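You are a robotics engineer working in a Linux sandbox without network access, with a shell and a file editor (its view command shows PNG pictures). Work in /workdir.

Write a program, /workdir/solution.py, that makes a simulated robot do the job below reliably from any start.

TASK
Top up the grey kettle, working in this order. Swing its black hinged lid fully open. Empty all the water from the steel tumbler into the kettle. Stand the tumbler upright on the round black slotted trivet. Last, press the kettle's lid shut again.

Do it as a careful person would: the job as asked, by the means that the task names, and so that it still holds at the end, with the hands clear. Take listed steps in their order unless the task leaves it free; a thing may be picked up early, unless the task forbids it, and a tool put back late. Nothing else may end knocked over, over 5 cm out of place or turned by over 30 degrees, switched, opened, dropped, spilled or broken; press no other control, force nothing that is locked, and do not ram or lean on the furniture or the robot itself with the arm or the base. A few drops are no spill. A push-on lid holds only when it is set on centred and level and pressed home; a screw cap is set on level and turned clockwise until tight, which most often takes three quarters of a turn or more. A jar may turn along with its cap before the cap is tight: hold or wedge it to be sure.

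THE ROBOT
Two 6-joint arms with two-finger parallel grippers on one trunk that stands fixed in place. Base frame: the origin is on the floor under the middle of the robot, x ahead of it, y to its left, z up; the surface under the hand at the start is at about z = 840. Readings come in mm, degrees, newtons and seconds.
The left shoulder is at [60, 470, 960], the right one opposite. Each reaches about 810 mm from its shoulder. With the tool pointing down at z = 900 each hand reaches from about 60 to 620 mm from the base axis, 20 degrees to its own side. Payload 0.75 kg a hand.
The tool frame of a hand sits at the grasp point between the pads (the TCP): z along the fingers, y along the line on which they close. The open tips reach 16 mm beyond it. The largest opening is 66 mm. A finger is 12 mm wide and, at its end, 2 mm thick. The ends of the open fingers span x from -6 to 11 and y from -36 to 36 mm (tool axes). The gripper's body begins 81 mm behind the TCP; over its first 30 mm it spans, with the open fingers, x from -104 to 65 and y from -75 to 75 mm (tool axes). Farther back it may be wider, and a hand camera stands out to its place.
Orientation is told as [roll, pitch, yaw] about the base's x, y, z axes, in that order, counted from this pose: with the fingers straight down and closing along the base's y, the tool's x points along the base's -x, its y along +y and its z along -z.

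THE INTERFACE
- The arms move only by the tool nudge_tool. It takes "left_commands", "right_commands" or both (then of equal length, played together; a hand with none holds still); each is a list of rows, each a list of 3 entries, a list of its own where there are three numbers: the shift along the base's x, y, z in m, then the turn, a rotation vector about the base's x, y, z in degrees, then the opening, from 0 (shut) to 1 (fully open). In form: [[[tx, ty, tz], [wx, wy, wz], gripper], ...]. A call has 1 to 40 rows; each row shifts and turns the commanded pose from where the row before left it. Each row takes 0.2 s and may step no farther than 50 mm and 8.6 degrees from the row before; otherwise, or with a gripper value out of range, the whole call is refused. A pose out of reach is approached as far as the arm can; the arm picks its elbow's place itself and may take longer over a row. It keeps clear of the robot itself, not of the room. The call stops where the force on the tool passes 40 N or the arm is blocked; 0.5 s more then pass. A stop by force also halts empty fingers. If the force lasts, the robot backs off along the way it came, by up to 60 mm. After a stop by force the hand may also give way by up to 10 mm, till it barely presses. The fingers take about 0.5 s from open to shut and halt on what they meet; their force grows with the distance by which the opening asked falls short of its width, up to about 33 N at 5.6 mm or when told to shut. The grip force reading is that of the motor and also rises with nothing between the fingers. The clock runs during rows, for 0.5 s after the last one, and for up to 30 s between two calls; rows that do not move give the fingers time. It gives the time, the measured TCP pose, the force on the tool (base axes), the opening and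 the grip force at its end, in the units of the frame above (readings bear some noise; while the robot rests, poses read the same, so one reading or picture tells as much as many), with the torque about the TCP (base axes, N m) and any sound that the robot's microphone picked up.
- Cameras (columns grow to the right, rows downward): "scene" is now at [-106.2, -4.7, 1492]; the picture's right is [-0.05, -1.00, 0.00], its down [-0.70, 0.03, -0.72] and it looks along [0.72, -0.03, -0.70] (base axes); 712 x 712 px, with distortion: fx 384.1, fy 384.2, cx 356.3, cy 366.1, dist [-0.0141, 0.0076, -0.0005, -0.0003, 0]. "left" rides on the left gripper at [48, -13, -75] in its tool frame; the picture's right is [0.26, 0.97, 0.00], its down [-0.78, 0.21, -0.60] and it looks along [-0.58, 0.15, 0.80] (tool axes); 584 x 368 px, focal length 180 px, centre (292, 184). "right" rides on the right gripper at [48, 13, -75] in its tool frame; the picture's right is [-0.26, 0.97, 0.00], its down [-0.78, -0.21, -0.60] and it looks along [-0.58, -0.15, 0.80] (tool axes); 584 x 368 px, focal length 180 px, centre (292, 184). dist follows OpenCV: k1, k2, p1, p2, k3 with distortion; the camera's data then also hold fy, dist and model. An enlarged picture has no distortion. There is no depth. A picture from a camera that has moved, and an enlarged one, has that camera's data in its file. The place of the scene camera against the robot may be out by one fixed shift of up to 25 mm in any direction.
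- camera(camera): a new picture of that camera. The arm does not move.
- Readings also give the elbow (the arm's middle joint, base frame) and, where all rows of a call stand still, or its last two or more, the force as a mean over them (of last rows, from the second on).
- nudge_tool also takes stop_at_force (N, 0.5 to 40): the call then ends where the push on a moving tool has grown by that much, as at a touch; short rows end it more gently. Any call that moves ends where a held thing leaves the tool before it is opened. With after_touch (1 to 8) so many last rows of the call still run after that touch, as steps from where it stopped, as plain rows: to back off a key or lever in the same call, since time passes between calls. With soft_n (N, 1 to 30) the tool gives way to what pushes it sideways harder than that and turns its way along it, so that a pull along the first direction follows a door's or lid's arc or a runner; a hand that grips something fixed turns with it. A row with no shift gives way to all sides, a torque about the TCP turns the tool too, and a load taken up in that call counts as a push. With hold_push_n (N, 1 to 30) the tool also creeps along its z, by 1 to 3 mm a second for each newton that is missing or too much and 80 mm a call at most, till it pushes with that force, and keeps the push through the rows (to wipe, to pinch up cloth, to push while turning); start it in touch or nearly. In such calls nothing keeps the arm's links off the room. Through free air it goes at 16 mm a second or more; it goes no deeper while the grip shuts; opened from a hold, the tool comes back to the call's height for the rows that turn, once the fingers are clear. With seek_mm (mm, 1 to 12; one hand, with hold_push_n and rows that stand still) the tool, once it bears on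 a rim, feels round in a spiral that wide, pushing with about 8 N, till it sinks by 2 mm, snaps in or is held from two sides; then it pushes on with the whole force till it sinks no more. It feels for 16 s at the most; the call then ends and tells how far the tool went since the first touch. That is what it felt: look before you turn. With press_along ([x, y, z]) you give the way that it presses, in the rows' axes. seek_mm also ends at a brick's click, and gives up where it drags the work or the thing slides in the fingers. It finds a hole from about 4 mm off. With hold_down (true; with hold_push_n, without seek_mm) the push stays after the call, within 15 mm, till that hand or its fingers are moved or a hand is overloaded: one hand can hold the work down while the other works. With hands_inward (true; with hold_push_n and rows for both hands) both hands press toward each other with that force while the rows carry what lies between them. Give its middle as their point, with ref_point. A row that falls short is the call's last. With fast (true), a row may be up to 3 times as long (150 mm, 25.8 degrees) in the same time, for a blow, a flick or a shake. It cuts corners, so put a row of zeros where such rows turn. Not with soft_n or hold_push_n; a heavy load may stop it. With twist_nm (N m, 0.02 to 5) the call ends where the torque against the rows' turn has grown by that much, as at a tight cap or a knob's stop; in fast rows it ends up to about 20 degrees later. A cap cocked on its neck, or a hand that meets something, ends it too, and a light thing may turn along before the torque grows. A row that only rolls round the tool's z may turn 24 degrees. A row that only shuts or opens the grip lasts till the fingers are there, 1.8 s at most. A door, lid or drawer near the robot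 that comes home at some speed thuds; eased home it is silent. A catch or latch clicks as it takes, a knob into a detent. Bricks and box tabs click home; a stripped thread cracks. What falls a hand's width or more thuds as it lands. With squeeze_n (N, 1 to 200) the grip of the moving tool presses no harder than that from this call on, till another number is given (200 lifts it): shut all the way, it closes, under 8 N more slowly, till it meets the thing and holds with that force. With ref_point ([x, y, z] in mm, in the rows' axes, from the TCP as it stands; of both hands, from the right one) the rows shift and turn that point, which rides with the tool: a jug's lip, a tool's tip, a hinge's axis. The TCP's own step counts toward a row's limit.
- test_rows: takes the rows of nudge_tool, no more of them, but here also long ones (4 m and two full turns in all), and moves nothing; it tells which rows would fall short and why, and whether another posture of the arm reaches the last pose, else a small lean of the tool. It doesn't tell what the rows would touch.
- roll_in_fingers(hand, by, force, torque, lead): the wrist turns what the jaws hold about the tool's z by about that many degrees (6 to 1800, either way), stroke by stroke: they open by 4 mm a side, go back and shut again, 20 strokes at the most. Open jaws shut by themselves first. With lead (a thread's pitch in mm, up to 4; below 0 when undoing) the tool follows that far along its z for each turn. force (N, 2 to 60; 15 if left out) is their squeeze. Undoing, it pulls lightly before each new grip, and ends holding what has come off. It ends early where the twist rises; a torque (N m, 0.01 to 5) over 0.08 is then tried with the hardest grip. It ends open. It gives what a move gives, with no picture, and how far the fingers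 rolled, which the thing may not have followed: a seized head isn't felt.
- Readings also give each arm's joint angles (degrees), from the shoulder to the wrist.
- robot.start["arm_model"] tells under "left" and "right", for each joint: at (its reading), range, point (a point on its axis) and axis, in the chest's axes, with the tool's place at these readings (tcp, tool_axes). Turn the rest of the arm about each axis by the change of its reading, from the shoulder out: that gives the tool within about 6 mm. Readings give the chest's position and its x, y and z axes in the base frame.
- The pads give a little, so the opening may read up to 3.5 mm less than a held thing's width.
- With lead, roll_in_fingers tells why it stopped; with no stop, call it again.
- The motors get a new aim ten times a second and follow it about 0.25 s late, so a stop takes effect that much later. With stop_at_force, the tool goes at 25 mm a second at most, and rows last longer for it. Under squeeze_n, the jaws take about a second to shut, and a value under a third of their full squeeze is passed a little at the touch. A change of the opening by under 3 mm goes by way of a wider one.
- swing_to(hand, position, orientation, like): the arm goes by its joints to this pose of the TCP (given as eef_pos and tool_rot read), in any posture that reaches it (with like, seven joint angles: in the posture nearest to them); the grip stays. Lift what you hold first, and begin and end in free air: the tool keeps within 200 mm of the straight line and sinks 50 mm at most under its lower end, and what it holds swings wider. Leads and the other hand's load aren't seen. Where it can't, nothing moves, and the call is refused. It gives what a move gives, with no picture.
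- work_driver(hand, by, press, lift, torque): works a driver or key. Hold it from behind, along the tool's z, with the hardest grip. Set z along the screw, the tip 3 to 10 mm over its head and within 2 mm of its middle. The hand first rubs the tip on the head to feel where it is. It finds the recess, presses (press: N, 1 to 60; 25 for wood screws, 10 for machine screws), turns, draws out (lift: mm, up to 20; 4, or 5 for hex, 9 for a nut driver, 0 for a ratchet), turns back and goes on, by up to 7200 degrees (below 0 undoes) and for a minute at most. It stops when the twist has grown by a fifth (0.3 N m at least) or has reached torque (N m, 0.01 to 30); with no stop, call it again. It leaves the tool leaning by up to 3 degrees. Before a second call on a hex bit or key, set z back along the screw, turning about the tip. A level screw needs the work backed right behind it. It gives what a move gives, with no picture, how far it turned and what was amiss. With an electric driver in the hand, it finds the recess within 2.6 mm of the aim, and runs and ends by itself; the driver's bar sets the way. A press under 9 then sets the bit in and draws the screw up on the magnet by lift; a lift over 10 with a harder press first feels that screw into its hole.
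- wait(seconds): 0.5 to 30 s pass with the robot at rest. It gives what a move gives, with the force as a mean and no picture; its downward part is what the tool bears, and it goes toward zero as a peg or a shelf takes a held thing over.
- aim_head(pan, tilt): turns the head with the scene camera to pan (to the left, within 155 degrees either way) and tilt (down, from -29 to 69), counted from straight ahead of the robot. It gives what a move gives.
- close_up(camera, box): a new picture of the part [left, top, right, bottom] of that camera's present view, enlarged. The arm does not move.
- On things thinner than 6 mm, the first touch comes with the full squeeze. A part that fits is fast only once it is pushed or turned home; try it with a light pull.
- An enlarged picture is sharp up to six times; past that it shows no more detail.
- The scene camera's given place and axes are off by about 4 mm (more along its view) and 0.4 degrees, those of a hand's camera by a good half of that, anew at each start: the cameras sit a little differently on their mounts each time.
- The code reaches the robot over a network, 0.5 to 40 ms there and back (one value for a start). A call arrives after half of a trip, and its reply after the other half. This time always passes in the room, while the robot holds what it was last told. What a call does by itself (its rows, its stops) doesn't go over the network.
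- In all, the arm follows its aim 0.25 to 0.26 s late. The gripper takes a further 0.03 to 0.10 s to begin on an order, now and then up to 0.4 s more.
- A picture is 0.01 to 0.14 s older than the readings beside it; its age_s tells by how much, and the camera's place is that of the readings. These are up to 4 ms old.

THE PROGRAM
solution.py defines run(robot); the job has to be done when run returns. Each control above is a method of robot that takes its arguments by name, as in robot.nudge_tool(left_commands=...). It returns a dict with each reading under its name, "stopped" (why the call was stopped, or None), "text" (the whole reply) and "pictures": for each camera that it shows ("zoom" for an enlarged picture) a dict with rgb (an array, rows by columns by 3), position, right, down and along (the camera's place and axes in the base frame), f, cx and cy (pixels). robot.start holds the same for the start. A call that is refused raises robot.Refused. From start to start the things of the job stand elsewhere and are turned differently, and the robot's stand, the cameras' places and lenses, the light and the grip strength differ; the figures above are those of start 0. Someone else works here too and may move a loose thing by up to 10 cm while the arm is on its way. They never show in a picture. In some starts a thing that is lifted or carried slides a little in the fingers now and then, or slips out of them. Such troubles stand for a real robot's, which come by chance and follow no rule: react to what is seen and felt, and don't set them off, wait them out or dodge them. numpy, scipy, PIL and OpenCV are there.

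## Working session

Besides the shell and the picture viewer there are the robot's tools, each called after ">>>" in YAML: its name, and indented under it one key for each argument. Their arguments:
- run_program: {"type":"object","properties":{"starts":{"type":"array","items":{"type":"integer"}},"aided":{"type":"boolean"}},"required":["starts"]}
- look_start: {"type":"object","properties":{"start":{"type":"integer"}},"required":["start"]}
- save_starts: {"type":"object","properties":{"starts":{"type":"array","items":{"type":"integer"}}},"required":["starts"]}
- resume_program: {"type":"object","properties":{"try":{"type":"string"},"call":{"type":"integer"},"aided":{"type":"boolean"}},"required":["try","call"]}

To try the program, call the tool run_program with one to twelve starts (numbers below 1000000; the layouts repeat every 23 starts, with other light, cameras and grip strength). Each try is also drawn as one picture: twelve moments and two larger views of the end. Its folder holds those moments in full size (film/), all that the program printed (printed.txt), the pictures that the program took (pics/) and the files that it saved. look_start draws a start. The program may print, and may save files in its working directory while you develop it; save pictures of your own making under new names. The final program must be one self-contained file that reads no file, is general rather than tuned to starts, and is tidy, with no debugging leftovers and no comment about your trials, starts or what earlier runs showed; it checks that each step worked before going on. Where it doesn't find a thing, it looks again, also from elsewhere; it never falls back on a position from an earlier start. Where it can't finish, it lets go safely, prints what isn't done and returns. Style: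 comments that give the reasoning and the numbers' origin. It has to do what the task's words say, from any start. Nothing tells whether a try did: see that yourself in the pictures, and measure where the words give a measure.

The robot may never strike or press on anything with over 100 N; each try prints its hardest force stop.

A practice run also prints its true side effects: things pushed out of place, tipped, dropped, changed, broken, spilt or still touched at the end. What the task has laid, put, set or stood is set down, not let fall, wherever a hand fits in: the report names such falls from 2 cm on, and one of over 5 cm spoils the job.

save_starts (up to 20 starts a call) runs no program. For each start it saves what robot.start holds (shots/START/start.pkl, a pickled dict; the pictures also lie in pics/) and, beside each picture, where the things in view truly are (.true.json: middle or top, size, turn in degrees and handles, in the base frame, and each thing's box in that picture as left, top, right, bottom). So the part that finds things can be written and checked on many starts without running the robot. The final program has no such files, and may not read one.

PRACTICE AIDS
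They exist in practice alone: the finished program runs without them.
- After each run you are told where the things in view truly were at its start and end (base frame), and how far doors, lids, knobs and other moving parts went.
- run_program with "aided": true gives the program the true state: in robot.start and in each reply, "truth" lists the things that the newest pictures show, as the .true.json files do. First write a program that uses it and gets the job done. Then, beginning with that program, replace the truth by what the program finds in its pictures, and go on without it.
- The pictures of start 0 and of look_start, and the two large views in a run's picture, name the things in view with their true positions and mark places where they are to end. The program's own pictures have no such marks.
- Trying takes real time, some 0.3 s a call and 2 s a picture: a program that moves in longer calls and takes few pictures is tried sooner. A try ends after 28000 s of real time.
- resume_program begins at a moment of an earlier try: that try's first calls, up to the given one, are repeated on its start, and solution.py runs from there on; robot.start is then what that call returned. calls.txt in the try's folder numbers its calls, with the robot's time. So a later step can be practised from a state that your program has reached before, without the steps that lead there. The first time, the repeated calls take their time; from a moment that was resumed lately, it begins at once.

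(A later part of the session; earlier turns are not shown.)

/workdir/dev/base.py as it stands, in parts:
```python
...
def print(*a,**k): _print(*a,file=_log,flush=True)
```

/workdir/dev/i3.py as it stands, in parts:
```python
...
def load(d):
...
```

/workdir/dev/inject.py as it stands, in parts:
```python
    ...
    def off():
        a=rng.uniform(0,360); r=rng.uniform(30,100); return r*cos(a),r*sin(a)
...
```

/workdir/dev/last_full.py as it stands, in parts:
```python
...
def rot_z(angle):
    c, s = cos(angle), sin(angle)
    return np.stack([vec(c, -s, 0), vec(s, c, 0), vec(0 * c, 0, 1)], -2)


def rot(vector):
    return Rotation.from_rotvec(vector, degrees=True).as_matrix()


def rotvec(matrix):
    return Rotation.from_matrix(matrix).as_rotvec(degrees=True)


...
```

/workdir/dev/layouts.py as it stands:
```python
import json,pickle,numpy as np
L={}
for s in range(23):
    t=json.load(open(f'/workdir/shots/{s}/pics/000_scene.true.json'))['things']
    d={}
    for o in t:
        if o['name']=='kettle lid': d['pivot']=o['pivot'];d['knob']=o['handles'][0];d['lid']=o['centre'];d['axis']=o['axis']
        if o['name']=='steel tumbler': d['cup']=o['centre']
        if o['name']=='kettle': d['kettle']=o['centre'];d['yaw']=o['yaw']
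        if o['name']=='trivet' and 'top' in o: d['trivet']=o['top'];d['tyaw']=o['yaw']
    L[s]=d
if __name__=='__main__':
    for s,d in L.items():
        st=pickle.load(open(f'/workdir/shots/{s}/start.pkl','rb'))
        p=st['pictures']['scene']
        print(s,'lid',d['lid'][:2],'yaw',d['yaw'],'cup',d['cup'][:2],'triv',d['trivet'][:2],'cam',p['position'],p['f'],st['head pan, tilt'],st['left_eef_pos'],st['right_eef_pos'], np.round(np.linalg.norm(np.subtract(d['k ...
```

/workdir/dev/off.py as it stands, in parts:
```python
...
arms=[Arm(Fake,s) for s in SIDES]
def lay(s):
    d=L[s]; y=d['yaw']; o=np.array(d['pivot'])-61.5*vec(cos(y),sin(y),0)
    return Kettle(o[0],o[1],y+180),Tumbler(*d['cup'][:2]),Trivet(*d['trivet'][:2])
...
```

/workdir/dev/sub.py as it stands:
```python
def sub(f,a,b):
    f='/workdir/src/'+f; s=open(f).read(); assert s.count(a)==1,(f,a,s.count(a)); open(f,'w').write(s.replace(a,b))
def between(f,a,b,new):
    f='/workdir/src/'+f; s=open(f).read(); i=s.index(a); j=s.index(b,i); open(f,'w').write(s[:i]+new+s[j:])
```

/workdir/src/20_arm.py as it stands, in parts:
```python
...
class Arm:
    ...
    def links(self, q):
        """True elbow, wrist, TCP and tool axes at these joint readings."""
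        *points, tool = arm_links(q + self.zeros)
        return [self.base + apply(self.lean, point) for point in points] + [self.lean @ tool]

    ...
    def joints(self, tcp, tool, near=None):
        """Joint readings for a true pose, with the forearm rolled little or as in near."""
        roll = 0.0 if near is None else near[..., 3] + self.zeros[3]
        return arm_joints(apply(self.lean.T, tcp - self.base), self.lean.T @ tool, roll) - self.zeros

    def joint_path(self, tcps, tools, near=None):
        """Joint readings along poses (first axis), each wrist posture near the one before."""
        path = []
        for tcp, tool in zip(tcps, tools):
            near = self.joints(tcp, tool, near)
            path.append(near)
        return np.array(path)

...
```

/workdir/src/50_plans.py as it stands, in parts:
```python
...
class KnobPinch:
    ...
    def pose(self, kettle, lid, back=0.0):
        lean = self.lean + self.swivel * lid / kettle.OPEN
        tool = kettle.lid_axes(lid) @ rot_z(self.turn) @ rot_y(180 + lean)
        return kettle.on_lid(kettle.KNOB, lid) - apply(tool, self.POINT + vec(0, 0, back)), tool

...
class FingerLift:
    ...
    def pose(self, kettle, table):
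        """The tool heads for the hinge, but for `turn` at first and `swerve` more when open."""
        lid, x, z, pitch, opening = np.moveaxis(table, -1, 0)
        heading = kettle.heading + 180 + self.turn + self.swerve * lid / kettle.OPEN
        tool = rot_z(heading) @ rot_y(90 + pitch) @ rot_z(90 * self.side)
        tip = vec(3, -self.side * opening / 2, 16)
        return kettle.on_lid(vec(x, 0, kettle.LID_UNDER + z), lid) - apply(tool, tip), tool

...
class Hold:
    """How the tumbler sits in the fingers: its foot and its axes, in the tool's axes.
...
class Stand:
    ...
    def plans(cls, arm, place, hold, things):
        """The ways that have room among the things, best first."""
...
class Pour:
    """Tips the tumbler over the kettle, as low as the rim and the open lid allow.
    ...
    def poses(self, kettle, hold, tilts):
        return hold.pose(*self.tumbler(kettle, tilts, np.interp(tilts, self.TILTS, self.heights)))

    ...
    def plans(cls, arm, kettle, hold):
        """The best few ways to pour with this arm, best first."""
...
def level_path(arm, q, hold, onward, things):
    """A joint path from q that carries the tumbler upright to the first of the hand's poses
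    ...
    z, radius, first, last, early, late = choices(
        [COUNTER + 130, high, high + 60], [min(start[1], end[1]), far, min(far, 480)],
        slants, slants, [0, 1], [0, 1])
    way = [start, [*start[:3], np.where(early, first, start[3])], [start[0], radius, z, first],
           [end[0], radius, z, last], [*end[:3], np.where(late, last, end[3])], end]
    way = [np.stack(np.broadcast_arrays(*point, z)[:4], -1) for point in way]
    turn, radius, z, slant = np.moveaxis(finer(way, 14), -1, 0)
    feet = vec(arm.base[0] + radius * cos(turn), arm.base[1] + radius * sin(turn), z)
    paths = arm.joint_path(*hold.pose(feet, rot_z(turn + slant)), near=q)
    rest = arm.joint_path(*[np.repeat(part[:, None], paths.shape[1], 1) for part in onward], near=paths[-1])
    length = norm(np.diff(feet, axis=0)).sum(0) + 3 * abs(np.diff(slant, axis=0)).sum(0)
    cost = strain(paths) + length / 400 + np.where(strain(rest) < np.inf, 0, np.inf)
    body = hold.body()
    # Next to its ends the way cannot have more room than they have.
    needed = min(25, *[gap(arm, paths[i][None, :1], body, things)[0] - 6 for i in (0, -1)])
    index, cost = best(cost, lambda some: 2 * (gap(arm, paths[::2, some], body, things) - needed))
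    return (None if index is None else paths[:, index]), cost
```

>>> run_program:
  starts: [61,1,2,4,8,12,14,16,19,21]
  aided: true

```text
start 61: the program ran to its end; ended at 331 s after 241 calls; force stops 0; side effects: none; picture: runs/030_start61/film.png
truly, at the start (base frame, mm): kettle lid middle [446.0, 59.0, 1039.0], turned to -0.0 degrees (shut 0.0, open 82.0); steel tumbler middle [362.0, -110.0, 888.0], turned -26.0 degrees; kettle middle [449.0, 87.0, 938.0], turned 85.0 degrees; trivet top [399.0, -296.0, 858.0], turned 83.0 degrees; trivet middle [399.0, -296.0, 849.0], turned 83.0 degrees; small steel bowl middle [580.0, 600.0, 858.0], turned -90.0 degrees; water bowl middle [620.0, 350.0, 872.0], turned -90.0 degrees
truly, at the end (base frame, mm): kettle lid middle [446.0, 60.0, 1039.0], turned to -0.0 degrees (shut 0.0, open 82.0); steel tumbler middle [403.0, -296.0, 906.0], turned 19.0 degrees; kettle middle [449.0, 88.0, 938.0], turned 85.0 degrees; trivet top [399.0, -296.0, 858.0], turned 83.0 degrees; trivet middle [399.0, -296.0, 849.0], turned 83.0 degrees; small steel bowl middle [580.0, 600.0, 858.0], turned -90.0 degrees; water bowl middle [620.0, 350.0, 872.0], turned -90.0 degrees
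truly, parts that move: kettle lid turns from 0 (shut) to 82 (open) degrees: -0 at the start, -0 to 82 on the way, -0 at the end; top drawer slides from 0 (shut) to 465 (open) mm: 0 at the start, 0 to 0 on the way, 0 at the end; kettle switch turns from 0 (shut) to 14 (open) degrees: -0 at the start, -0 to -0 on the way, 0 at the end; right burner knob turns from 0 (shut) to 170 (open) degrees: 0 at the start, 0 to 0 on the way, 0 at the end; gas cock turns from 0 (shut) to 90 (open) degrees: -0 at the start, -0 to -0 on the way, -0 at the end; second drawer slides from 0 (shut) to 465 (open) mm: 0 at the start, 0 to 0 on the way, 0 at the end
Setback: the tumbler is not in the hand
Done.

start 1: the program ran to its end; ended at 338 s after 244 calls; force stops 0; side effects: none; picture: runs/030_start1/film.png
truly, at the start (base frame, mm): kettle lid middle [499.0, 77.0, 1039.0], turned to -0.0 degrees (shut 0.0, open 82.0); steel tumbler middle [316.0, -201.0, 888.0], turned 87.0 degrees; kettle middle [524.0, 64.0, 938.0], turned -27.0 degrees; trivet top [473.0, -168.0, 858.0], turned 93.0 degrees; small steel bowl middle [580.0, 550.0, 858.0], turned -90.0 degrees
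truly, at the end (base frame, mm): kettle lid middle [500.0, 76.0, 1039.0], turned to -0.0 degrees (shut 0.0, open 82.0); steel tumbler middle [478.0, -168.0, 906.0], turned 52.0 degrees; kettle middle [524.0, 64.0, 938.0], turned -26.0 degrees; trivet top [473.0, -168.0, 858.0], turned 93.0 degrees; small steel bowl middle [580.0, 550.0, 858.0], turned -90.0 degrees
truly, parts that move: kettle lid turns from 0 (shut) to 82 (open) degrees: -0 at the start, -0 to 82 on the way, -0 at the end; kettle switch turns from 0 (shut) to 14 (open) degrees: -0 at the start, -0 to -0 on the way, 0 at the end; top drawer slides from 0 (shut) to 465 (open) mm: 0 at the start, 0 to 0 on the way, 0 at the end; right burner knob turns from 0 (shut) to 170 (open) degrees: 0 at the start, 0 to 0 on the way, 0 at the end; gas cock turns from 0 (shut) to 90 (open) degrees: -0 at the start, -0 to -0 on the way, -0 at the end; second drawer slides from 0 (shut) to 465 (open) mm: 0 at the start, 0 to 0 on the way, 0 at the end
Setback: the tumbler is not in the hand
Done.

start 2: the program ran to its end; ended at 364 s after 249 calls; force stops 0; side effects: none; picture: runs/030_start2/film.png
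truly, at the start (base frame, mm): kettle lid middle [415.0, 61.0, 1039.0], turned to -0.0 degrees (shut 0.0, open 82.0); steel tumbler middle [385.0, -117.0, 888.0], turned 70.0 degrees; kettle middle [440.0, 73.0, 938.0], turned 27.0 degrees; trivet top [390.0, -306.0, 858.0], turned -73.0 degrees; trivet middle [390.0, -306.0, 849.0], turned -73.0 degrees; small steel bowl middle [580.0, 600.0, 858.0], turned -90.0 degrees; water bowl middle [620.0, 350.0, 872.0], turned -90.0 degrees
truly, at the end (base frame, mm): kettle lid middle [414.0, 61.0, 1039.0], turned to -0.0 degrees (shut 0.0, open 82.0); steel tumbler middle [388.0, -305.0, 906.0], turned 43.0 degrees; kettle middle [440.0, 73.0, 938.0], turned 26.0 degrees; trivet top [390.0, -306.0, 858.0], turned -74.0 degrees; trivet middle [390.0, -306.0, 849.0], turned -74.0 degrees; small steel bowl middle [580.0, 600.0, 858.0], turned -90.0 degrees; water bowl middle [620.0, 350.0, 872.0], turned -90.0 degrees
truly, parts that move: kettle lid turns from 0 (shut) to 82 (open) degrees: -0 at the start, -0 to 81.8 on the way, -0 at the end; kettle switch turns from 0 (shut) to 14 (open) degrees: -0 at the start, -0 to -0 on the way, 0 at the end; top drawer slides from 0 (shut) to 465 (open) mm: 0 at the start, 0 to 0 on the way, 0 at the end; right burner knob turns from 0 (shut) to 170 (open) degrees: 0 at the start, 0 to 0 on the way, 0 at the end; gas cock turns from 0 (shut) to 90 (open) degrees: -0 at the start, -0 to -0 on the way, -0 at the end; second drawer slides from 0 (shut) to 465 (open) mm: 0 at the start, 0 to 0 on the way, 0 at the end
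Setback: the tumbler is not in the hand
Setback: the tumbler has slid in the fingers
Done.

start 4: the program ran to its end; ended at 335 s after 239 calls; force stops 0; side effects: none; picture: runs/030_start4/film.png
truly, at the start (base frame, mm): kettle lid middle [464.0, 52.0, 1039.0], turned to -0.0 degrees (shut 0.0, open 82.0); steel tumbler middle [348.0, -244.0, 888.0], turned -30.0 degrees; kettle middle [469.0, 80.0, 938.0], turned 82.0 degrees; trivet top [526.0, -178.0, 858.0], turned -176.0 degrees
truly, at the end (base frame, mm): kettle lid middle [464.0, 52.0, 1039.0], turned to -0.0 degrees (shut 0.0, open 82.0); steel tumbler middle [529.0, -180.0, 906.0], turned -11.0 degrees; kettle middle [469.0, 80.0, 938.0], turned 81.0 degrees; trivet top [526.0, -178.0, 858.0], turned -176.0 degrees
truly, parts that move: kettle lid turns from 0 (shut) to 82 (open) degrees: -0 at the start, -0 to 82 on the way, -0 at the end; kettle switch turns from 0 (shut) to 14 (open) degrees: -0 at the start, -0 to -0 on the way, 0 at the end; top drawer slides from 0 (shut) to 465 (open) mm: 0 at the start, 0 to 0 on the way, 0 at the end; right burner knob turns from 0 (shut) to 170 (open) degrees: 0 at the start, 0 to 0 on the way, 0 at the end; left steelware cupboard door turns from 0 (shut) to 108 (open) degrees: 0 at the start, 0 to 0 on the way, 0 at the end
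Setback: the tumbler is not in the hand
Done.

start 8: the program ran to its end; ended at 422 s after 306 calls; force stops 0; side effects: none; picture: runs/030_start8/film.png
truly, at the start (base frame, mm): kettle lid middle [595.0, 121.0, 1039.0], turned to -0.0 degrees (shut 0.0, open 82.0); steel tumbler middle [345.0, 17.0, 888.0], turned 46.0 degrees; kettle middle [571.0, 136.0, 938.0], turned 149.0 degrees; trivet top [420.0, -226.0, 858.0], turned -179.0 degrees; trivet middle [420.0, -226.0, 849.0], turned -179.0 degrees
truly, at the end (base frame, mm): kettle lid middle [595.0, 121.0, 1039.0], turned to -0.0 degrees (shut 0.0, open 82.0); steel tumbler middle [421.0, -222.0, 906.0], turned -12.0 degrees; kettle middle [571.0, 136.0, 938.0], turned 149.0 degrees; trivet top [420.0, -226.0, 858.0], turned -179.0 degrees; trivet middle [420.0, -226.0, 849.0], turned -179.0 degrees
truly, parts that move: kettle lid turns from 0 (shut) to 82 (open) degrees: -0 at the start, -0 to 82 on the way, -0 at the end; kettle switch turns from 0 (shut) to 14 (open) degrees: -0 at the start, -0 to -0 on the way, 0 at the end; top drawer slides from 0 (shut) to 465 (open) mm: 0 at the start, 0 to 0 on the way, 0 at the end; right burner knob turns from 0 (shut) to 170 (open) degrees: 0 at the start, 0 to 0 on the way, 0 at the end; second drawer slides from 0 (shut) to 465 (open) mm: 0 at the start, 0 to 0 on the way, 0 at the end
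Setback: the tumbler is not in the hand
Setback: the tumbler has slid in the fingers
Done.

start 12: the program ran to its end; ended at 365 s after 251 calls; force stops 0; side effects: none; picture: runs/030_start12/film.png
truly, at the start (base frame, mm): kettle lid middle [541.0, 105.0, 1039.0], turned to -0.0 degrees (shut 0.0, open 82.0); steel tumbler middle [323.0, 121.0, 888.0], turned -37.0 degrees; kettle middle [541.0, 133.0, 938.0], turned 91.0 degrees; trivet top [438.0, -115.0, 858.0], turned -104.0 degrees; water bowl middle [620.0, 500.0, 872.0], turned -90.0 degrees
truly, at the end (base frame, mm): kettle lid middle [541.0, 106.0, 1039.0], turned to -0.0 degrees (shut 0.0, open 82.0); steel tumbler middle [440.0, -116.0, 906.0], turned -78.0 degrees; kettle middle [541.0, 134.0, 938.0], turned 91.0 degrees; trivet top [438.0, -115.0, 858.0], turned -104.0 degrees; water bowl middle [620.0, 500.0, 872.0], turned -90.0 degrees
truly, parts that move: kettle lid turns from 0 (shut) to 82 (open) degrees: -0 at the start, -0 to 81.8 on the way, -0 at the end; top drawer slides from 0 (shut) to 465 (open) mm: 0 at the start, 0 to 0 on the way, 0 at the end; kettle switch turns from 0 (shut) to 14 (open) degrees: -0 at the start, -0 to -0 on the way, -0 at the end; second drawer slides from 0 (shut) to 465 (open) mm: 0 at the start, 0 to 0 on the way, 0 at the end
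Setback: the tumbler is not in the hand
Setback: the tumbler has slid in the fingers
Done.

start 14: the program ran to its end; ended at 338 s after 238 calls; force stops 0; side effects: none; picture: runs/030_start14/film.png
truly, at the start (base frame, mm): kettle lid middle [617.0, 210.0, 1039.0], turned to -0.0 degrees (shut 0.0, open 82.0); steel tumbler middle [347.0, 83.0, 888.0], turned 30.0 degrees; kettle middle [602.0, 233.0, 938.0], turned 123.0 degrees; trivet top [352.0, -138.0, 858.0], turned 99.0 degrees; water bowl middle [620.0, 500.0, 872.0], turned -90.0 degrees
truly, at the end (base frame, mm): kettle lid middle [617.0, 210.0, 1039.0], turned to -0.0 degrees (shut 0.0, open 82.0); steel tumbler middle [350.0, -136.0, 906.0], turned -17.0 degrees; kettle middle [602.0, 233.0, 938.0], turned 124.0 degrees; trivet top [352.0, -138.0, 858.0], turned 99.0 degrees; water bowl middle [620.0, 500.0, 872.0], turned -90.0 degrees
truly, parts that move: kettle lid turns from 0 (shut) to 82 (open) degrees: -0 at the start, -0 to 82 on the way, -0 at the end; kettle switch turns from 0 (shut) to 14 (open) degrees: -0 at the start, -0 to -0 on the way, 0 at the end; top drawer slides from 0 (shut) to 465 (open) mm: 0 at the start, 0 to 0 on the way, 0 at the end; second drawer slides from 0 (shut) to 465 (open) mm: 0 at the start, 0 to 0 on the way, 0 at the end
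Setback: the tumbler is not in the hand
Done.

start 16: the program ran to its end; ended at 360 s after 256 calls; force stops 0; side effects: none; picture: runs/030_start16/film.png
truly, at the start (base frame, mm): kettle lid middle [395.0, 38.0, 1039.0], turned to -0.0 degrees (shut 0.0, open 82.0); steel tumbler middle [283.0, -161.0, 888.0], turned 150.0 degrees; kettle middle [390.0, 66.0, 938.0], turned 101.0 degrees; trivet top [340.0, -361.0, 858.0], turned -103.0 degrees; trivet middle [340.0, -361.0, 849.0], turned -103.0 degrees; small steel bowl middle [580.0, 550.0, 858.0], turned -90.0 degrees
truly, at the end (base frame, mm): kettle lid middle [395.0, 38.0, 1039.0], turned to -0.0 degrees (shut 0.0, open 82.0); steel tumbler middle [342.0, -362.0, 906.0], turned 177.0 degrees; kettle middle [390.0, 66.0, 938.0], turned 101.0 degrees; trivet top [340.0, -361.0, 858.0], turned -103.0 degrees; trivet middle [340.0, -361.0, 849.0], turned -103.0 degrees; small steel bowl middle [580.0, 550.0, 858.0], turned -90.0 degrees
truly, parts that move: kettle lid turns from 0 (shut) to 82 (open) degrees: -0 at the start, -0 to 82 on the way, -0 at the end; kettle switch turns from 0 (shut) to 14 (open) degrees: -0 at the start, -0 to -0 on the way, 0 at the end; top drawer slides from 0 (shut) to 465 (open) mm: 0 at the start, 0 to 0 on the way, 0 at the end; gas cock turns from 0 (shut) to 90 (open) degrees: -0 at the start, -0 to -0 on the way, -0 at the end; right burner knob turns from 0 (shut) to 170 (open) degrees: 0 at the start, 0 to 0 on the way, 0 at the end; second drawer slides from 0 (shut) to 465 (open) mm: 0 at the start, 0 to 0 on the way, 0 at the end
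Setback: the tumbler is not in the hand
Setback: the tumbler has slid in the fingers
Done.

start 19: the program ran to its end; ended at 370 s after 262 calls; force stops 0; side effects: none; picture: runs/030_start19/film.png
truly, at the start (base frame, mm): kettle lid middle [436.0, 74.0, 1039.0], turned to -0.0 degrees (shut 0.0, open 82.0); steel tumbler middle [265.0, -168.0, 888.0], turned -104.0 degrees; kettle middle [449.0, 49.0, 938.0], turned -62.0 degrees; trivet top [365.0, -329.0, 858.0], turned 84.0 degrees; trivet middle [365.0, -329.0, 849.0], turned 84.0 degrees; small steel bowl middle [580.0, 550.0, 858.0], turned -90.0 degrees
truly, at the end (base frame, mm): kettle lid middle [436.0, 75.0, 1039.0], turned to -0.0 degrees (shut 0.0, open 82.0); steel tumbler middle [368.0, -330.0, 906.0], turned -54.0 degrees; kettle middle [448.0, 50.0, 938.0], turned -62.0 degrees; trivet top [365.0, -329.0, 858.0], turned 84.0 degrees; trivet middle [365.0, -329.0, 849.0], turned 84.0 degrees; small steel bowl middle [580.0, 550.0, 858.0], turned -90.0 degrees
truly, parts that move: kettle lid turns from 0 (shut) to 82 (open) degrees: -0 at the start, -0 to 82 on the way, -0 at the end; kettle switch turns from 0 (shut) to 14 (open) degrees: -0 at the start, -0 to -0 on the way, 0 at the end; top drawer slides from 0 (shut) to 465 (open) mm: 0 at the start, 0 to 0 on the way, 0 at the end; right burner knob turns from 0 (shut) to 170 (open) degrees: 0 at the start, 0 to 0 on the way, 0 at the end; gas cock turns from 0 (shut) to 90 (open) degrees: -0 at the start, -0 to -0 on the way, -0 at the end
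Setback: the tumbler is not in the hand
Setback: the tumbler has slid in the fingers
Done.

start 21: the program ran to its end; ended at 370 s after 258 calls; force stops 0; side effects: none; picture: runs/030_start21/film.png
truly, at the start (base frame, mm): kettle lid middle [508.0, 48.0, 1039.0], turned to -0.0 degrees (shut 0.0, open 82.0); steel tumbler middle [304.0, -95.0, 888.0], turned -32.0 degrees; kettle middle [534.0, 37.0, 938.0], turned -23.0 degrees; trivet top [460.0, -280.0, 858.0], turned -90.0 degrees; trivet middle [460.0, -280.0, 849.0], turned -90.0 degrees; small steel bowl middle [580.0, 550.0, 858.0], turned -90.0 degrees
truly, at the end (base frame, mm): kettle lid middle [509.0, 48.0, 1039.0], turned to -0.0 degrees (shut 0.0, open 82.0); steel tumbler middle [465.0, -277.0, 906.0], turned -80.0 degrees; kettle middle [534.0, 37.0, 938.0], turned -23.0 degrees; trivet top [460.0, -280.0, 858.0], turned -90.0 degrees; trivet middle [460.0, -280.0, 849.0], turned -90.0 degrees; small steel bowl middle [580.0, 550.0, 858.0], turned -90.0 degrees
truly, parts that move: kettle lid turns from 0 (shut) to 82 (open) degrees: -0 at the start, -0 to 82 on the way, -0 at the end; kettle switch turns from 0 (shut) to 14 (open) degrees: -0 at the start, -0 to -0 on the way, 0 at the end; top drawer slides from 0 (shut) to 465 (open) mm: 0 at the start, 0 to 0 on the way, 0 at the end; right burner knob turns from 0 (shut) to 170 (open) degrees: 0 at the start, 0 to 0 on the way, 0 at the end; gas cock turns from 0 (shut) to 90 (open) degrees: -0 at the start, -0 to -0 on the way, -0 at the end; second drawer slides from 0 (shut) to 465 (open) mm: 0 at the start, 0 to 0 on the way, 0 at the end
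Setback: the tumbler is not in the hand
Setback: the tumbler has slid in the fingers
Setback: there is no level way for the tumbler
Setback: there is no level way for the tumbler
Setback: there is no level way for the tumbler
Done.
```

```bash
cd /workdir; grep -v "^      " runs/030_start21/log.txt | sed -n '/INJECT out/,/put_down/p' | cut -c1-250; python3 - <<'EOF'
exec(open('/workdir/dev/i3.py').read().split("if __name__")[0])
job=load('runs/030_start21')
M=pickle.load(open('runs/030_start21/moves.pkl','rb'))
for m in M:
    if 170<=m['n']<=200: print(m['n'],m['side'],m['steps'],'q0',m['q0'],'aim',m['aim'],'q',m['q'])
EOF
```

```text
INJECT out
   ! moved 146 nudge_tool steel tumbler [1. 3. 0.] yaw -34.0 -35.0 nearest tcp 47 t 188.1
<! check_hold raised Setback('the tumbler is not in the hand') call 149
<! pick_up raised Setback('the tumbler is not in the hand') call 149
<! fetch raised Setback('the tumbler is not in the hand') call 149
<! empty_tumbler raised Setback('the tumbler is not in the hand') call 149
  look 155 kettle [507.4  51.5 840. ] h157.5 lid81.6 (err [2.  2.5 0. ] h0.5 lid81.8) trivet [ 463.3 -277.7  840. ] (err [3.3 2.3]) cup [307.3 -92.5 840. ] (err [2.3 1.5 0.5] tilt 0) cpu 0.7
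> empty_tumbler call 155 t 201.5
> fetch   call 155 t 201.5
> pick_up Stand{'arm': 'right', 'place': [307.3, -92.5, 840.0], 'heading': 56.7, 'cost': 0.5} call 155 t 201.5
  confirm 160  cup [307.6 -92.5 840. ] (err [2.6 1.5 0.5] tilt 0)
    settle right calls 1 e 150 left [0.5 0.5 1.1] 0.6 z [1.6 1.1] 
  confirm 164 right cup [308.4 -92.  839.7] (err [3.4 2.  0.2] tilt 0)
    settle right calls 1 e 144 left [ 0.7 -0.7 -0. ] 0.2 z [-0.5 -0. ] 
  hold 169 [ 2. 26. 14.  0.] open 55.5 tilt 14.5 err [12.5  0.1 13.3] true tilt 1
<  fetch Pour{'arm': 'right', 'heading': 69.3, 'way': -35.7, 'drift': 0.0, 'aim': [6.0, 0.0, 0.0], 'heights': [114.0, 109.4, 108.2, 106.2, 108.4, 102.6, 89.8, 82.9, 75.7, 72.5, 79.7, 88.6], 'cost': 2.2}
INJECT swivel shows, late False [ -5. -10. -14.   0.]
  hold 171 [ 8.  34.7 29.   0.8] open 55.5 tilt 15.4 err [ 2.6 -1.1  0.3] true tilt 14
> tip_out Pour{'arm': 'right', 'heading': 69.3, 'way': -35.7, 'drift': 0.0, 'aim': [6.0, 0.0, 0.0], 'heights': [114.0, 109.4, 108.2, 106.2, 108.4, 102.6, 89.8, 82.9, 75.7, 72.5, 79.7, 88.6], 'cost': 2.2} call 171 t 230.7
  confirm 172  kettle [508.2  51.5 840. ] h157.5 lid81.6 (err [2.8 2.5 0. ] h0.5 lid81.8)
<! tip_out raised Setback('the tumbler has slid in the fingers') call 173
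<! empty_tumbler raised Setback('the tumbler has slid in the fingers') call 173
  hold 175 [ 8.  34.7 29.   0.8] open 55.5 tilt 15.3 err [ 2.7 -1.4  0.3] true tilt 14
<! look raised Setback('there is no level way for the tumbler') call 175
  hold 177 [ 8.  35.  29.   0.8] open 55.5 tilt 15.3 err [ 2.7 -1.3 -0.5] true tilt 14
<! look raised Setback('there is no level way for the tumbler') call 177
  hold 179 [ 8.3 35.  29.   0.8] open 55.5 tilt 15.3 err [ 2.6 -1.4 -0.2] true tilt 14
<! look raised Setback('there is no level way for the tumbler') call 179
  hold 181 [ 8.3 35.  28.7  0.8] open 55.5 tilt 15.1 err [ 2.7 -1.4  0.1] true tilt 14
  hold 184 [ 8.1 34.6 32.   0.8] open 53.4 tilt 2.4 err [ 5.7  2.  -1. ] true tilt 2
  look 186 kettle [507.4  51.5 840. ] h157.5 lid81.6 (err [2.  2.5 0. ] h0.5 lid81.8) trivet [ 463.3 -277.7  840. ] (err [3.3 2.3]) cpu 0.9
> empty_tumbler call 186 t 251.8
> fetch   call 186 t 251.8
<  fetch Pour{'arm': 'right', 'heading': 69.3, 'way': -20.7, 'drift': -25.0, 'aim': [6.0, 0.0, 0.0], 'heights': [114.0, 109.5, 100.2, 87.1, 71.1, 66.2, 75.2, 85.0, 95.8, 107.2, 119.1, 131.0], 'cost': 3.2}
   ! off the path right q [ 49.6  22.3  69.8  31.   35.7 -41.9] meant [ 49.7  22.8  70.5  29.   35.2 -39.7] tcp error [-2.2  1.3 11.1] call 188
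  hold 189 [11.6 31.5 33.5  1.4] open 53.2 tilt 3.0 err [ 3.1 -1.  -0.1] true tilt 3
> tip_out Pour{'arm': 'right', 'heading': 69.3, 'way': -20.7, 'drift': -25.0, 'aim': [6.0, 0.0, 0.0], 'heights': [114.0, 109.5, 100.2, 87.1, 71.1, 66.2, 75.2, 85.0, 95.8, 107.2, 119.1, 131.0], 'cost': 3.2} call 189 t 263.5
  confirm 190  kettle [508.2  51.5 840. ] h157.5 lid81.6 (err [2.8 2.5 0. ] h0.5 lid81.8)
  hold 192 [11.9 28.5 36.5  0.8] open 52.5 tilt 44.7 err [ 3.3 -0.4  1.1] true tilt 45
  confirm 193  kettle [508.2  51.5 840. ] h157.5 lid81.6 (err [2.8 2.5 0. ] h0.5 lid81.8)
    settle right calls 0 e 45 left [0.1 0.1 0.7] 0.4 z [0.7] 
  hold 198 [11.9 28.5 36.5  0.8] open 52.4 tilt 108.3 err [ 2.8 -1.2  0.5] true tilt 109
> fetch   call 199 t 289.1
<  fetch Stand{'arm': 'right', 'place': [463.3, -277.7, 858.0], 'heading': 25.4, 'cost': 0.1}
> put_down Stand{'arm': 'right', 'place': [463.3, -277.7, 858.0], 'heading': 25.4, 'cost': 0.1} call 199 t 289.1
170 right 23 q0 [ 56.9   6.2 134.4  -2.3 -21.3  -1.8] aim [ 48.7  22.   84.5 -88.  -19.8  78. ] q [ 48.8  21.9  84.4 -87.8 -19.7  77.4]
173 right 1 q0 [ 48.8  21.9  84.4 -87.8 -19.7  77.4] aim [ 48.8  21.9  84.4 -87.8 -19.7  77.4] q [ 48.7  21.9  84.3 -87.8 -19.7  77.4]
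174 right 1 q0 [ 48.7  21.9  84.3 -87.8 -19.7  77.4] aim [ 48.8  21.9  84.4 -87.8 -19.7  77.4] q [ 48.7  21.9  84.3 -88.3 -19.7  78.1]
176 right 1 q0 [ 48.7  21.9  84.3 -88.3 -19.7  78.1] aim [ 48.8  21.9  84.4 -87.8 -19.7  77.4] q [ 48.7  21.9  84.3 -88.3 -19.7  78.1]
178 right 1 q0 [ 48.7  21.9  84.3 -88.3 -19.7  78.1] aim [ 48.8  21.9  84.4 -87.8 -19.7  77.4] q [ 48.7  21.9  84.2 -88.3 -19.7  78.1]
180 right 1 q0 [ 48.7  21.9  84.2 -88.3 -19.7  78.1] aim [ 48.8  21.9  84.4 -87.8 -19.7  77.4] q [ 48.7  21.9  84.2 -88.3 -19.7  78.1]
182 right 23 q0 [ 48.7  21.9  84.2 -88.3 -19.7  78.1] aim [ 41.8 -16.7 140.  -86.6 -20.9  69.3] q [ 41.9 -16.3 139.9 -86.6 -21.2  69.2]
183 right 23 q0 [ 41.9 -16.3 139.9 -86.6 -21.2  69.2] aim [  0.6 -22.  137.8  -4.3   3.7  -0. ] q [  0.8 -21.5 138.5  -7.9   3.4   3.5]
187 right 21 q0 [  0.8 -21.5 138.5  -7.9   3.4   3.5] aim [ 50.5 -18.5 139.4  -7.5   1.9   3.2] q [ 50.  -18.9 139.1  -0.2   2.4  -4.3]
188 right 21 q0 [ 50.  -18.9 139.1  -0.2   2.4  -4.3] aim [ 49.7  22.8  70.5  29.   35.2 -39.7] q [ 49.6  22.3  69.8  31.   35.7 -41.9]
191 right 15 q0 [ 49.6  22.3  69.8  31.   35.7 -41.9] aim [ 48.1  38.2  49.9  50.7  44.1 -11.9] q [ 48.1  38.2  49.7  49.8  44.3 -11.4]
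194 right 3 q0 [ 48.1  38.2  49.7  49.8  44.3 -11.4] aim [47.8 40.5 45.1 48.4 48.8 -9. ] q [47.7 40.5 45.1 49.  48.8 -9.4]
195 right 22 q0 [47.7 40.5 45.1 49.  48.8 -9.4] aim [46.5 40.6 44.  69.2 44.5  3. ] q [46.6 40.9 43.7 68.7 44.3  3.3]
196 right 20 q0 [46.6 40.9 43.7 68.7 44.3  3.3] aim [46.6 39.3 44.1 97.2 33.9  8.2] q [46.5 38.9 44.4 97.2 33.8  8.5]
199 right 32 q0 [46.6 38.8 44.5 97.2 33.8  8.5] aim [ 49.6  22.3  69.8  31.   35.7 -41.9] q [ 49.7  22.3  69.9  31.6  35.8 -42.5]
```

```bash
cd /workdir; cat > dev/i4.py <<'EOF'
exec(open('/workdir/dev/off.py').read())
PARK=eval(sys.argv[1]); rng=np.random.default_rng(0); n=bad=bad2=0; jump=[]
for s in range(23):
    k,c,t=lay(s); k.lid=82
    for arm in arms:
        for pour in Pour.plans(arm,k,Hold())[:2]:
            if pour.cost>5: continue
            q=arm.joint_path(*pour.poses(k,Hold(),pour.TILTS))[0]
            for d in ([11,28,-17,0],[4,10,12,0],[5,25,-8,0]):
                h=Hold(*Hold().numbers+d); n+=1
                p,cost=level_path(arm,q,h,h.pose(arm.shoulder+[PARK],np.eye(3)[None]),[k,t])
                if p is None: bad+=1; print('no way',s,arm.side,q,d)
                else: jump.append(abs(p[0]-q).max())
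print(n,bad,'first step',np.percentile(jump,[50,90,100]),'park q',arms[0].joints(*Hold().pose(arms[0].shoulder+PARK,np.eye(3))))
EOF
python3 dev/i4.py "[380,0,40]"
cat > /tmp/e8.py <<'EOF'
exec(open('/workdir/dev/sub.py').read())
sub('50_plans.py','''    paths = arm.joint_path(*hold.pose(feet, rot_z(turn + slant)), near=q)
''','''    # A tumbler that has swivelled in the fingers is righted at once or along the way.
    lean = rotvec(rot_z(-start[0] - start[3]) @ arm.links(q)[3] @ hold.axes)
    share = np.maximum(1 - np.arange(len(z))[:, None] / np.where(early, 14, len(z) - 1), 0)
    leans = rot(np.outer(share, lean)).reshape(share.shape + (3, 3))
    paths = arm.joint_path(*hold.pose(feet, rot_z(turn + slant) @ leans), near=q)
''')
EOF
python3 /tmp/e8.py; python3 dev/i4.py "[380,0,40]"; python3 dev/i4.py "[410,0,130]"
```

```text
no way 0 right [ 33.8  18.6  78.8  59.3  49.8 -75. ] [11, 28, -17, 0]
no way 1 left [-35.8   2.8 100.7 -60.9  36.6  74.2] [11, 28, -17, 0]
no way 1 right [ 51.4  21.2  74.8  38.5  29.1 -44.5] [11, 28, -17, 0]
no way 2 left [-73.2  10.7  90.3  64.   61.8 -87.7] [11, 28, -17, 0]
no way 2 left [-73.2  10.7  90.3  64.   61.8 -87.7] [5, 25, -8, 0]
no way 2 left [-48.6  -5.9 110.9 -52.6  23.2  60.3] [11, 28, -17, 0]
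no way 2 right [ 55.3  10.7  90.2  46.1  26.1 -53.3] [11, 28, -17, 0]
no way 4 left [-65.9  12.   80.   56.3  54.1 -70.4] [11, 28, -17, 0]
no way 4 left [-69.   24.   70.4  62.   72.8 -85.8] [11, 28, -17, 0]
no way 4 left [-69.   24.   70.4  62.   72.8 -85.8] [5, 25, -8, 0]
no way 5 left [-55.7  12.6  87.5  46.   27.2 -53.3] [11, 28, -17, 0]
no way 5 right [ 47.   16.   82.7  43.2  27.8 -50.1] [11, 28, -17, 0]
no way 5 right [ 49.7  16.   82.7 -43.5  28.   50.4] [11, 28, -17, 0]
no way 6 left [-48.7  -4.6 109.5  62.8  36.6 -76.8] [11, 28, -17, 0]
no way 9 left [-59.7  12.2  88.2  63.7  61.6 -86.8] [11, 28, -17, 0]
no way 9 left [-55.3  -0.3  99.1  57.1  41.3 -69.9] [11, 28, -17, 0]
no way 10 left [-36.3   8.1  93.8 -47.2  25.2  54.4] [11, 28, -17, 0]
no way 10 left [-57.1  24.9  69.   60.2  61.8 -78.6] [11, 28, -17, 0]
no way 11 left [-26.5 -10.1 115.4 -54.1  23.8  62.2] [11, 28, -17, 0]
no way 11 left [-32.6 -14.8 119.9  56.4  26.  -65.5] [11, 28, -17, 0]
no way 12 left [-57.7  23.6  65.8  58.3  64.4 -74.5] [11, 28, -17, 0]
no way 12 left [-57.7  23.6  65.8  58.3  64.4 -74.5] [4, 10, 12, 0]
no way 13 left [-26.3  12.1  88.3 -44.9  26.2  51.8] [11, 28, -17, 0]
no way 15 left [-69.2  15.5  74.7  59.1  65.6 -76.4] [11, 28, -17, 0]
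no way 15 left [-69.2  15.5  74.7  59.1  65.6 -76.4] [4, 10, 12, 0]
no way 15 left [-69.2  15.5  74.7  59.1  65.6 -76.4] [5, 25, -8, 0]
no way 16 left [-76.   16.3  69.1  57.7  69.3 -72.6] [11, 28, -17, 0]
no way 16 left [-76.   16.3  69.1  57.7  69.3 -72.6] [5, 25, -8, 0]
no way 16 right [ 61.8   6.6  95.8 -59.3  36.5  72. ] [11, 28, -17, 0]
no way 17 left [-80.    1.5 102.3  65.3  63.8 -92.3] [11, 28, -17, 0]
no way 17 right [ 61.    9.2  92.2  47.   25.7 -54.2] [11, 28, -17, 0]
no way 19 left [-53.4  -5.2 110.2  62.9  36.6 -77. ] [11, 28, -17, 0]
no way 19 right [ 69.4  24.9  68.9 -49.5  40.2  59.2] [11, 28, -17, 0]
no way 20 left [-68.7  10.6  90.4  64.   61.8 -87.7] [11, 28, -17, 0]
no way 20 left [-68.7  10.6  90.4  64.   61.8 -87.7] [5, 25, -8, 0]
no way 20 left [-44.1  -6.  111.  -52.6  23.2  60.4] [11, 28, -17, 0]
no way 20 right [ 54.6  18.7  78.7  41.3  28.6 -47.8] [11, 28, -17, 0]
no way 21 right [ 62.7  28.   64.  -47.5  41.1  56.6] [11, 28, -17, 0]
no way 21 right [ 48.8  20.8  75.4  39.4  29.2 -45.6] [11, 28, -17, 0]
no way 22 left [-58.6  24.2  70.1  60.3  61.3 -78.8] [11, 28, -17, 0]
no way 22 left [-38.3   5.5  97.2 -48.6  24.7  56. ] [11, 28, -17, 0]
198 41 first step [24.2 57.4 81.9] park q [  0.  -22.5 138.2   0.    2.3   0. ]
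no way 4 left [-65.9  12.   80.   56.3  54.1 -70.4] [4, 10, 12, 0]
no way 4 left [-69.   24.   70.4  62.   72.8 -85.8] [11, 28, -17, 0]
no way 12 left [-57.7  23.6  65.8  58.3  64.4 -74.5] [4, 10, 12, 0]
no way 15 left [-69.2  15.5  74.7  59.1  65.6 -76.4] [4, 10, 12, 0]
198 4 first step [0. 0. 0.] park q [  0.  -22.5 138.2   0.    2.3   0. ]
no way 12 left [-57.7  23.6  65.8  58.3  64.4 -74.5] [4, 10, 12, 0]
no way 15 left [-69.2  15.5  74.7  59.1  65.6 -76.4] [4, 10, 12, 0]
198 2 first step [0. 0. 0.] park q [  0.  -21.9 119.7   0.   20.2   0. ]
```

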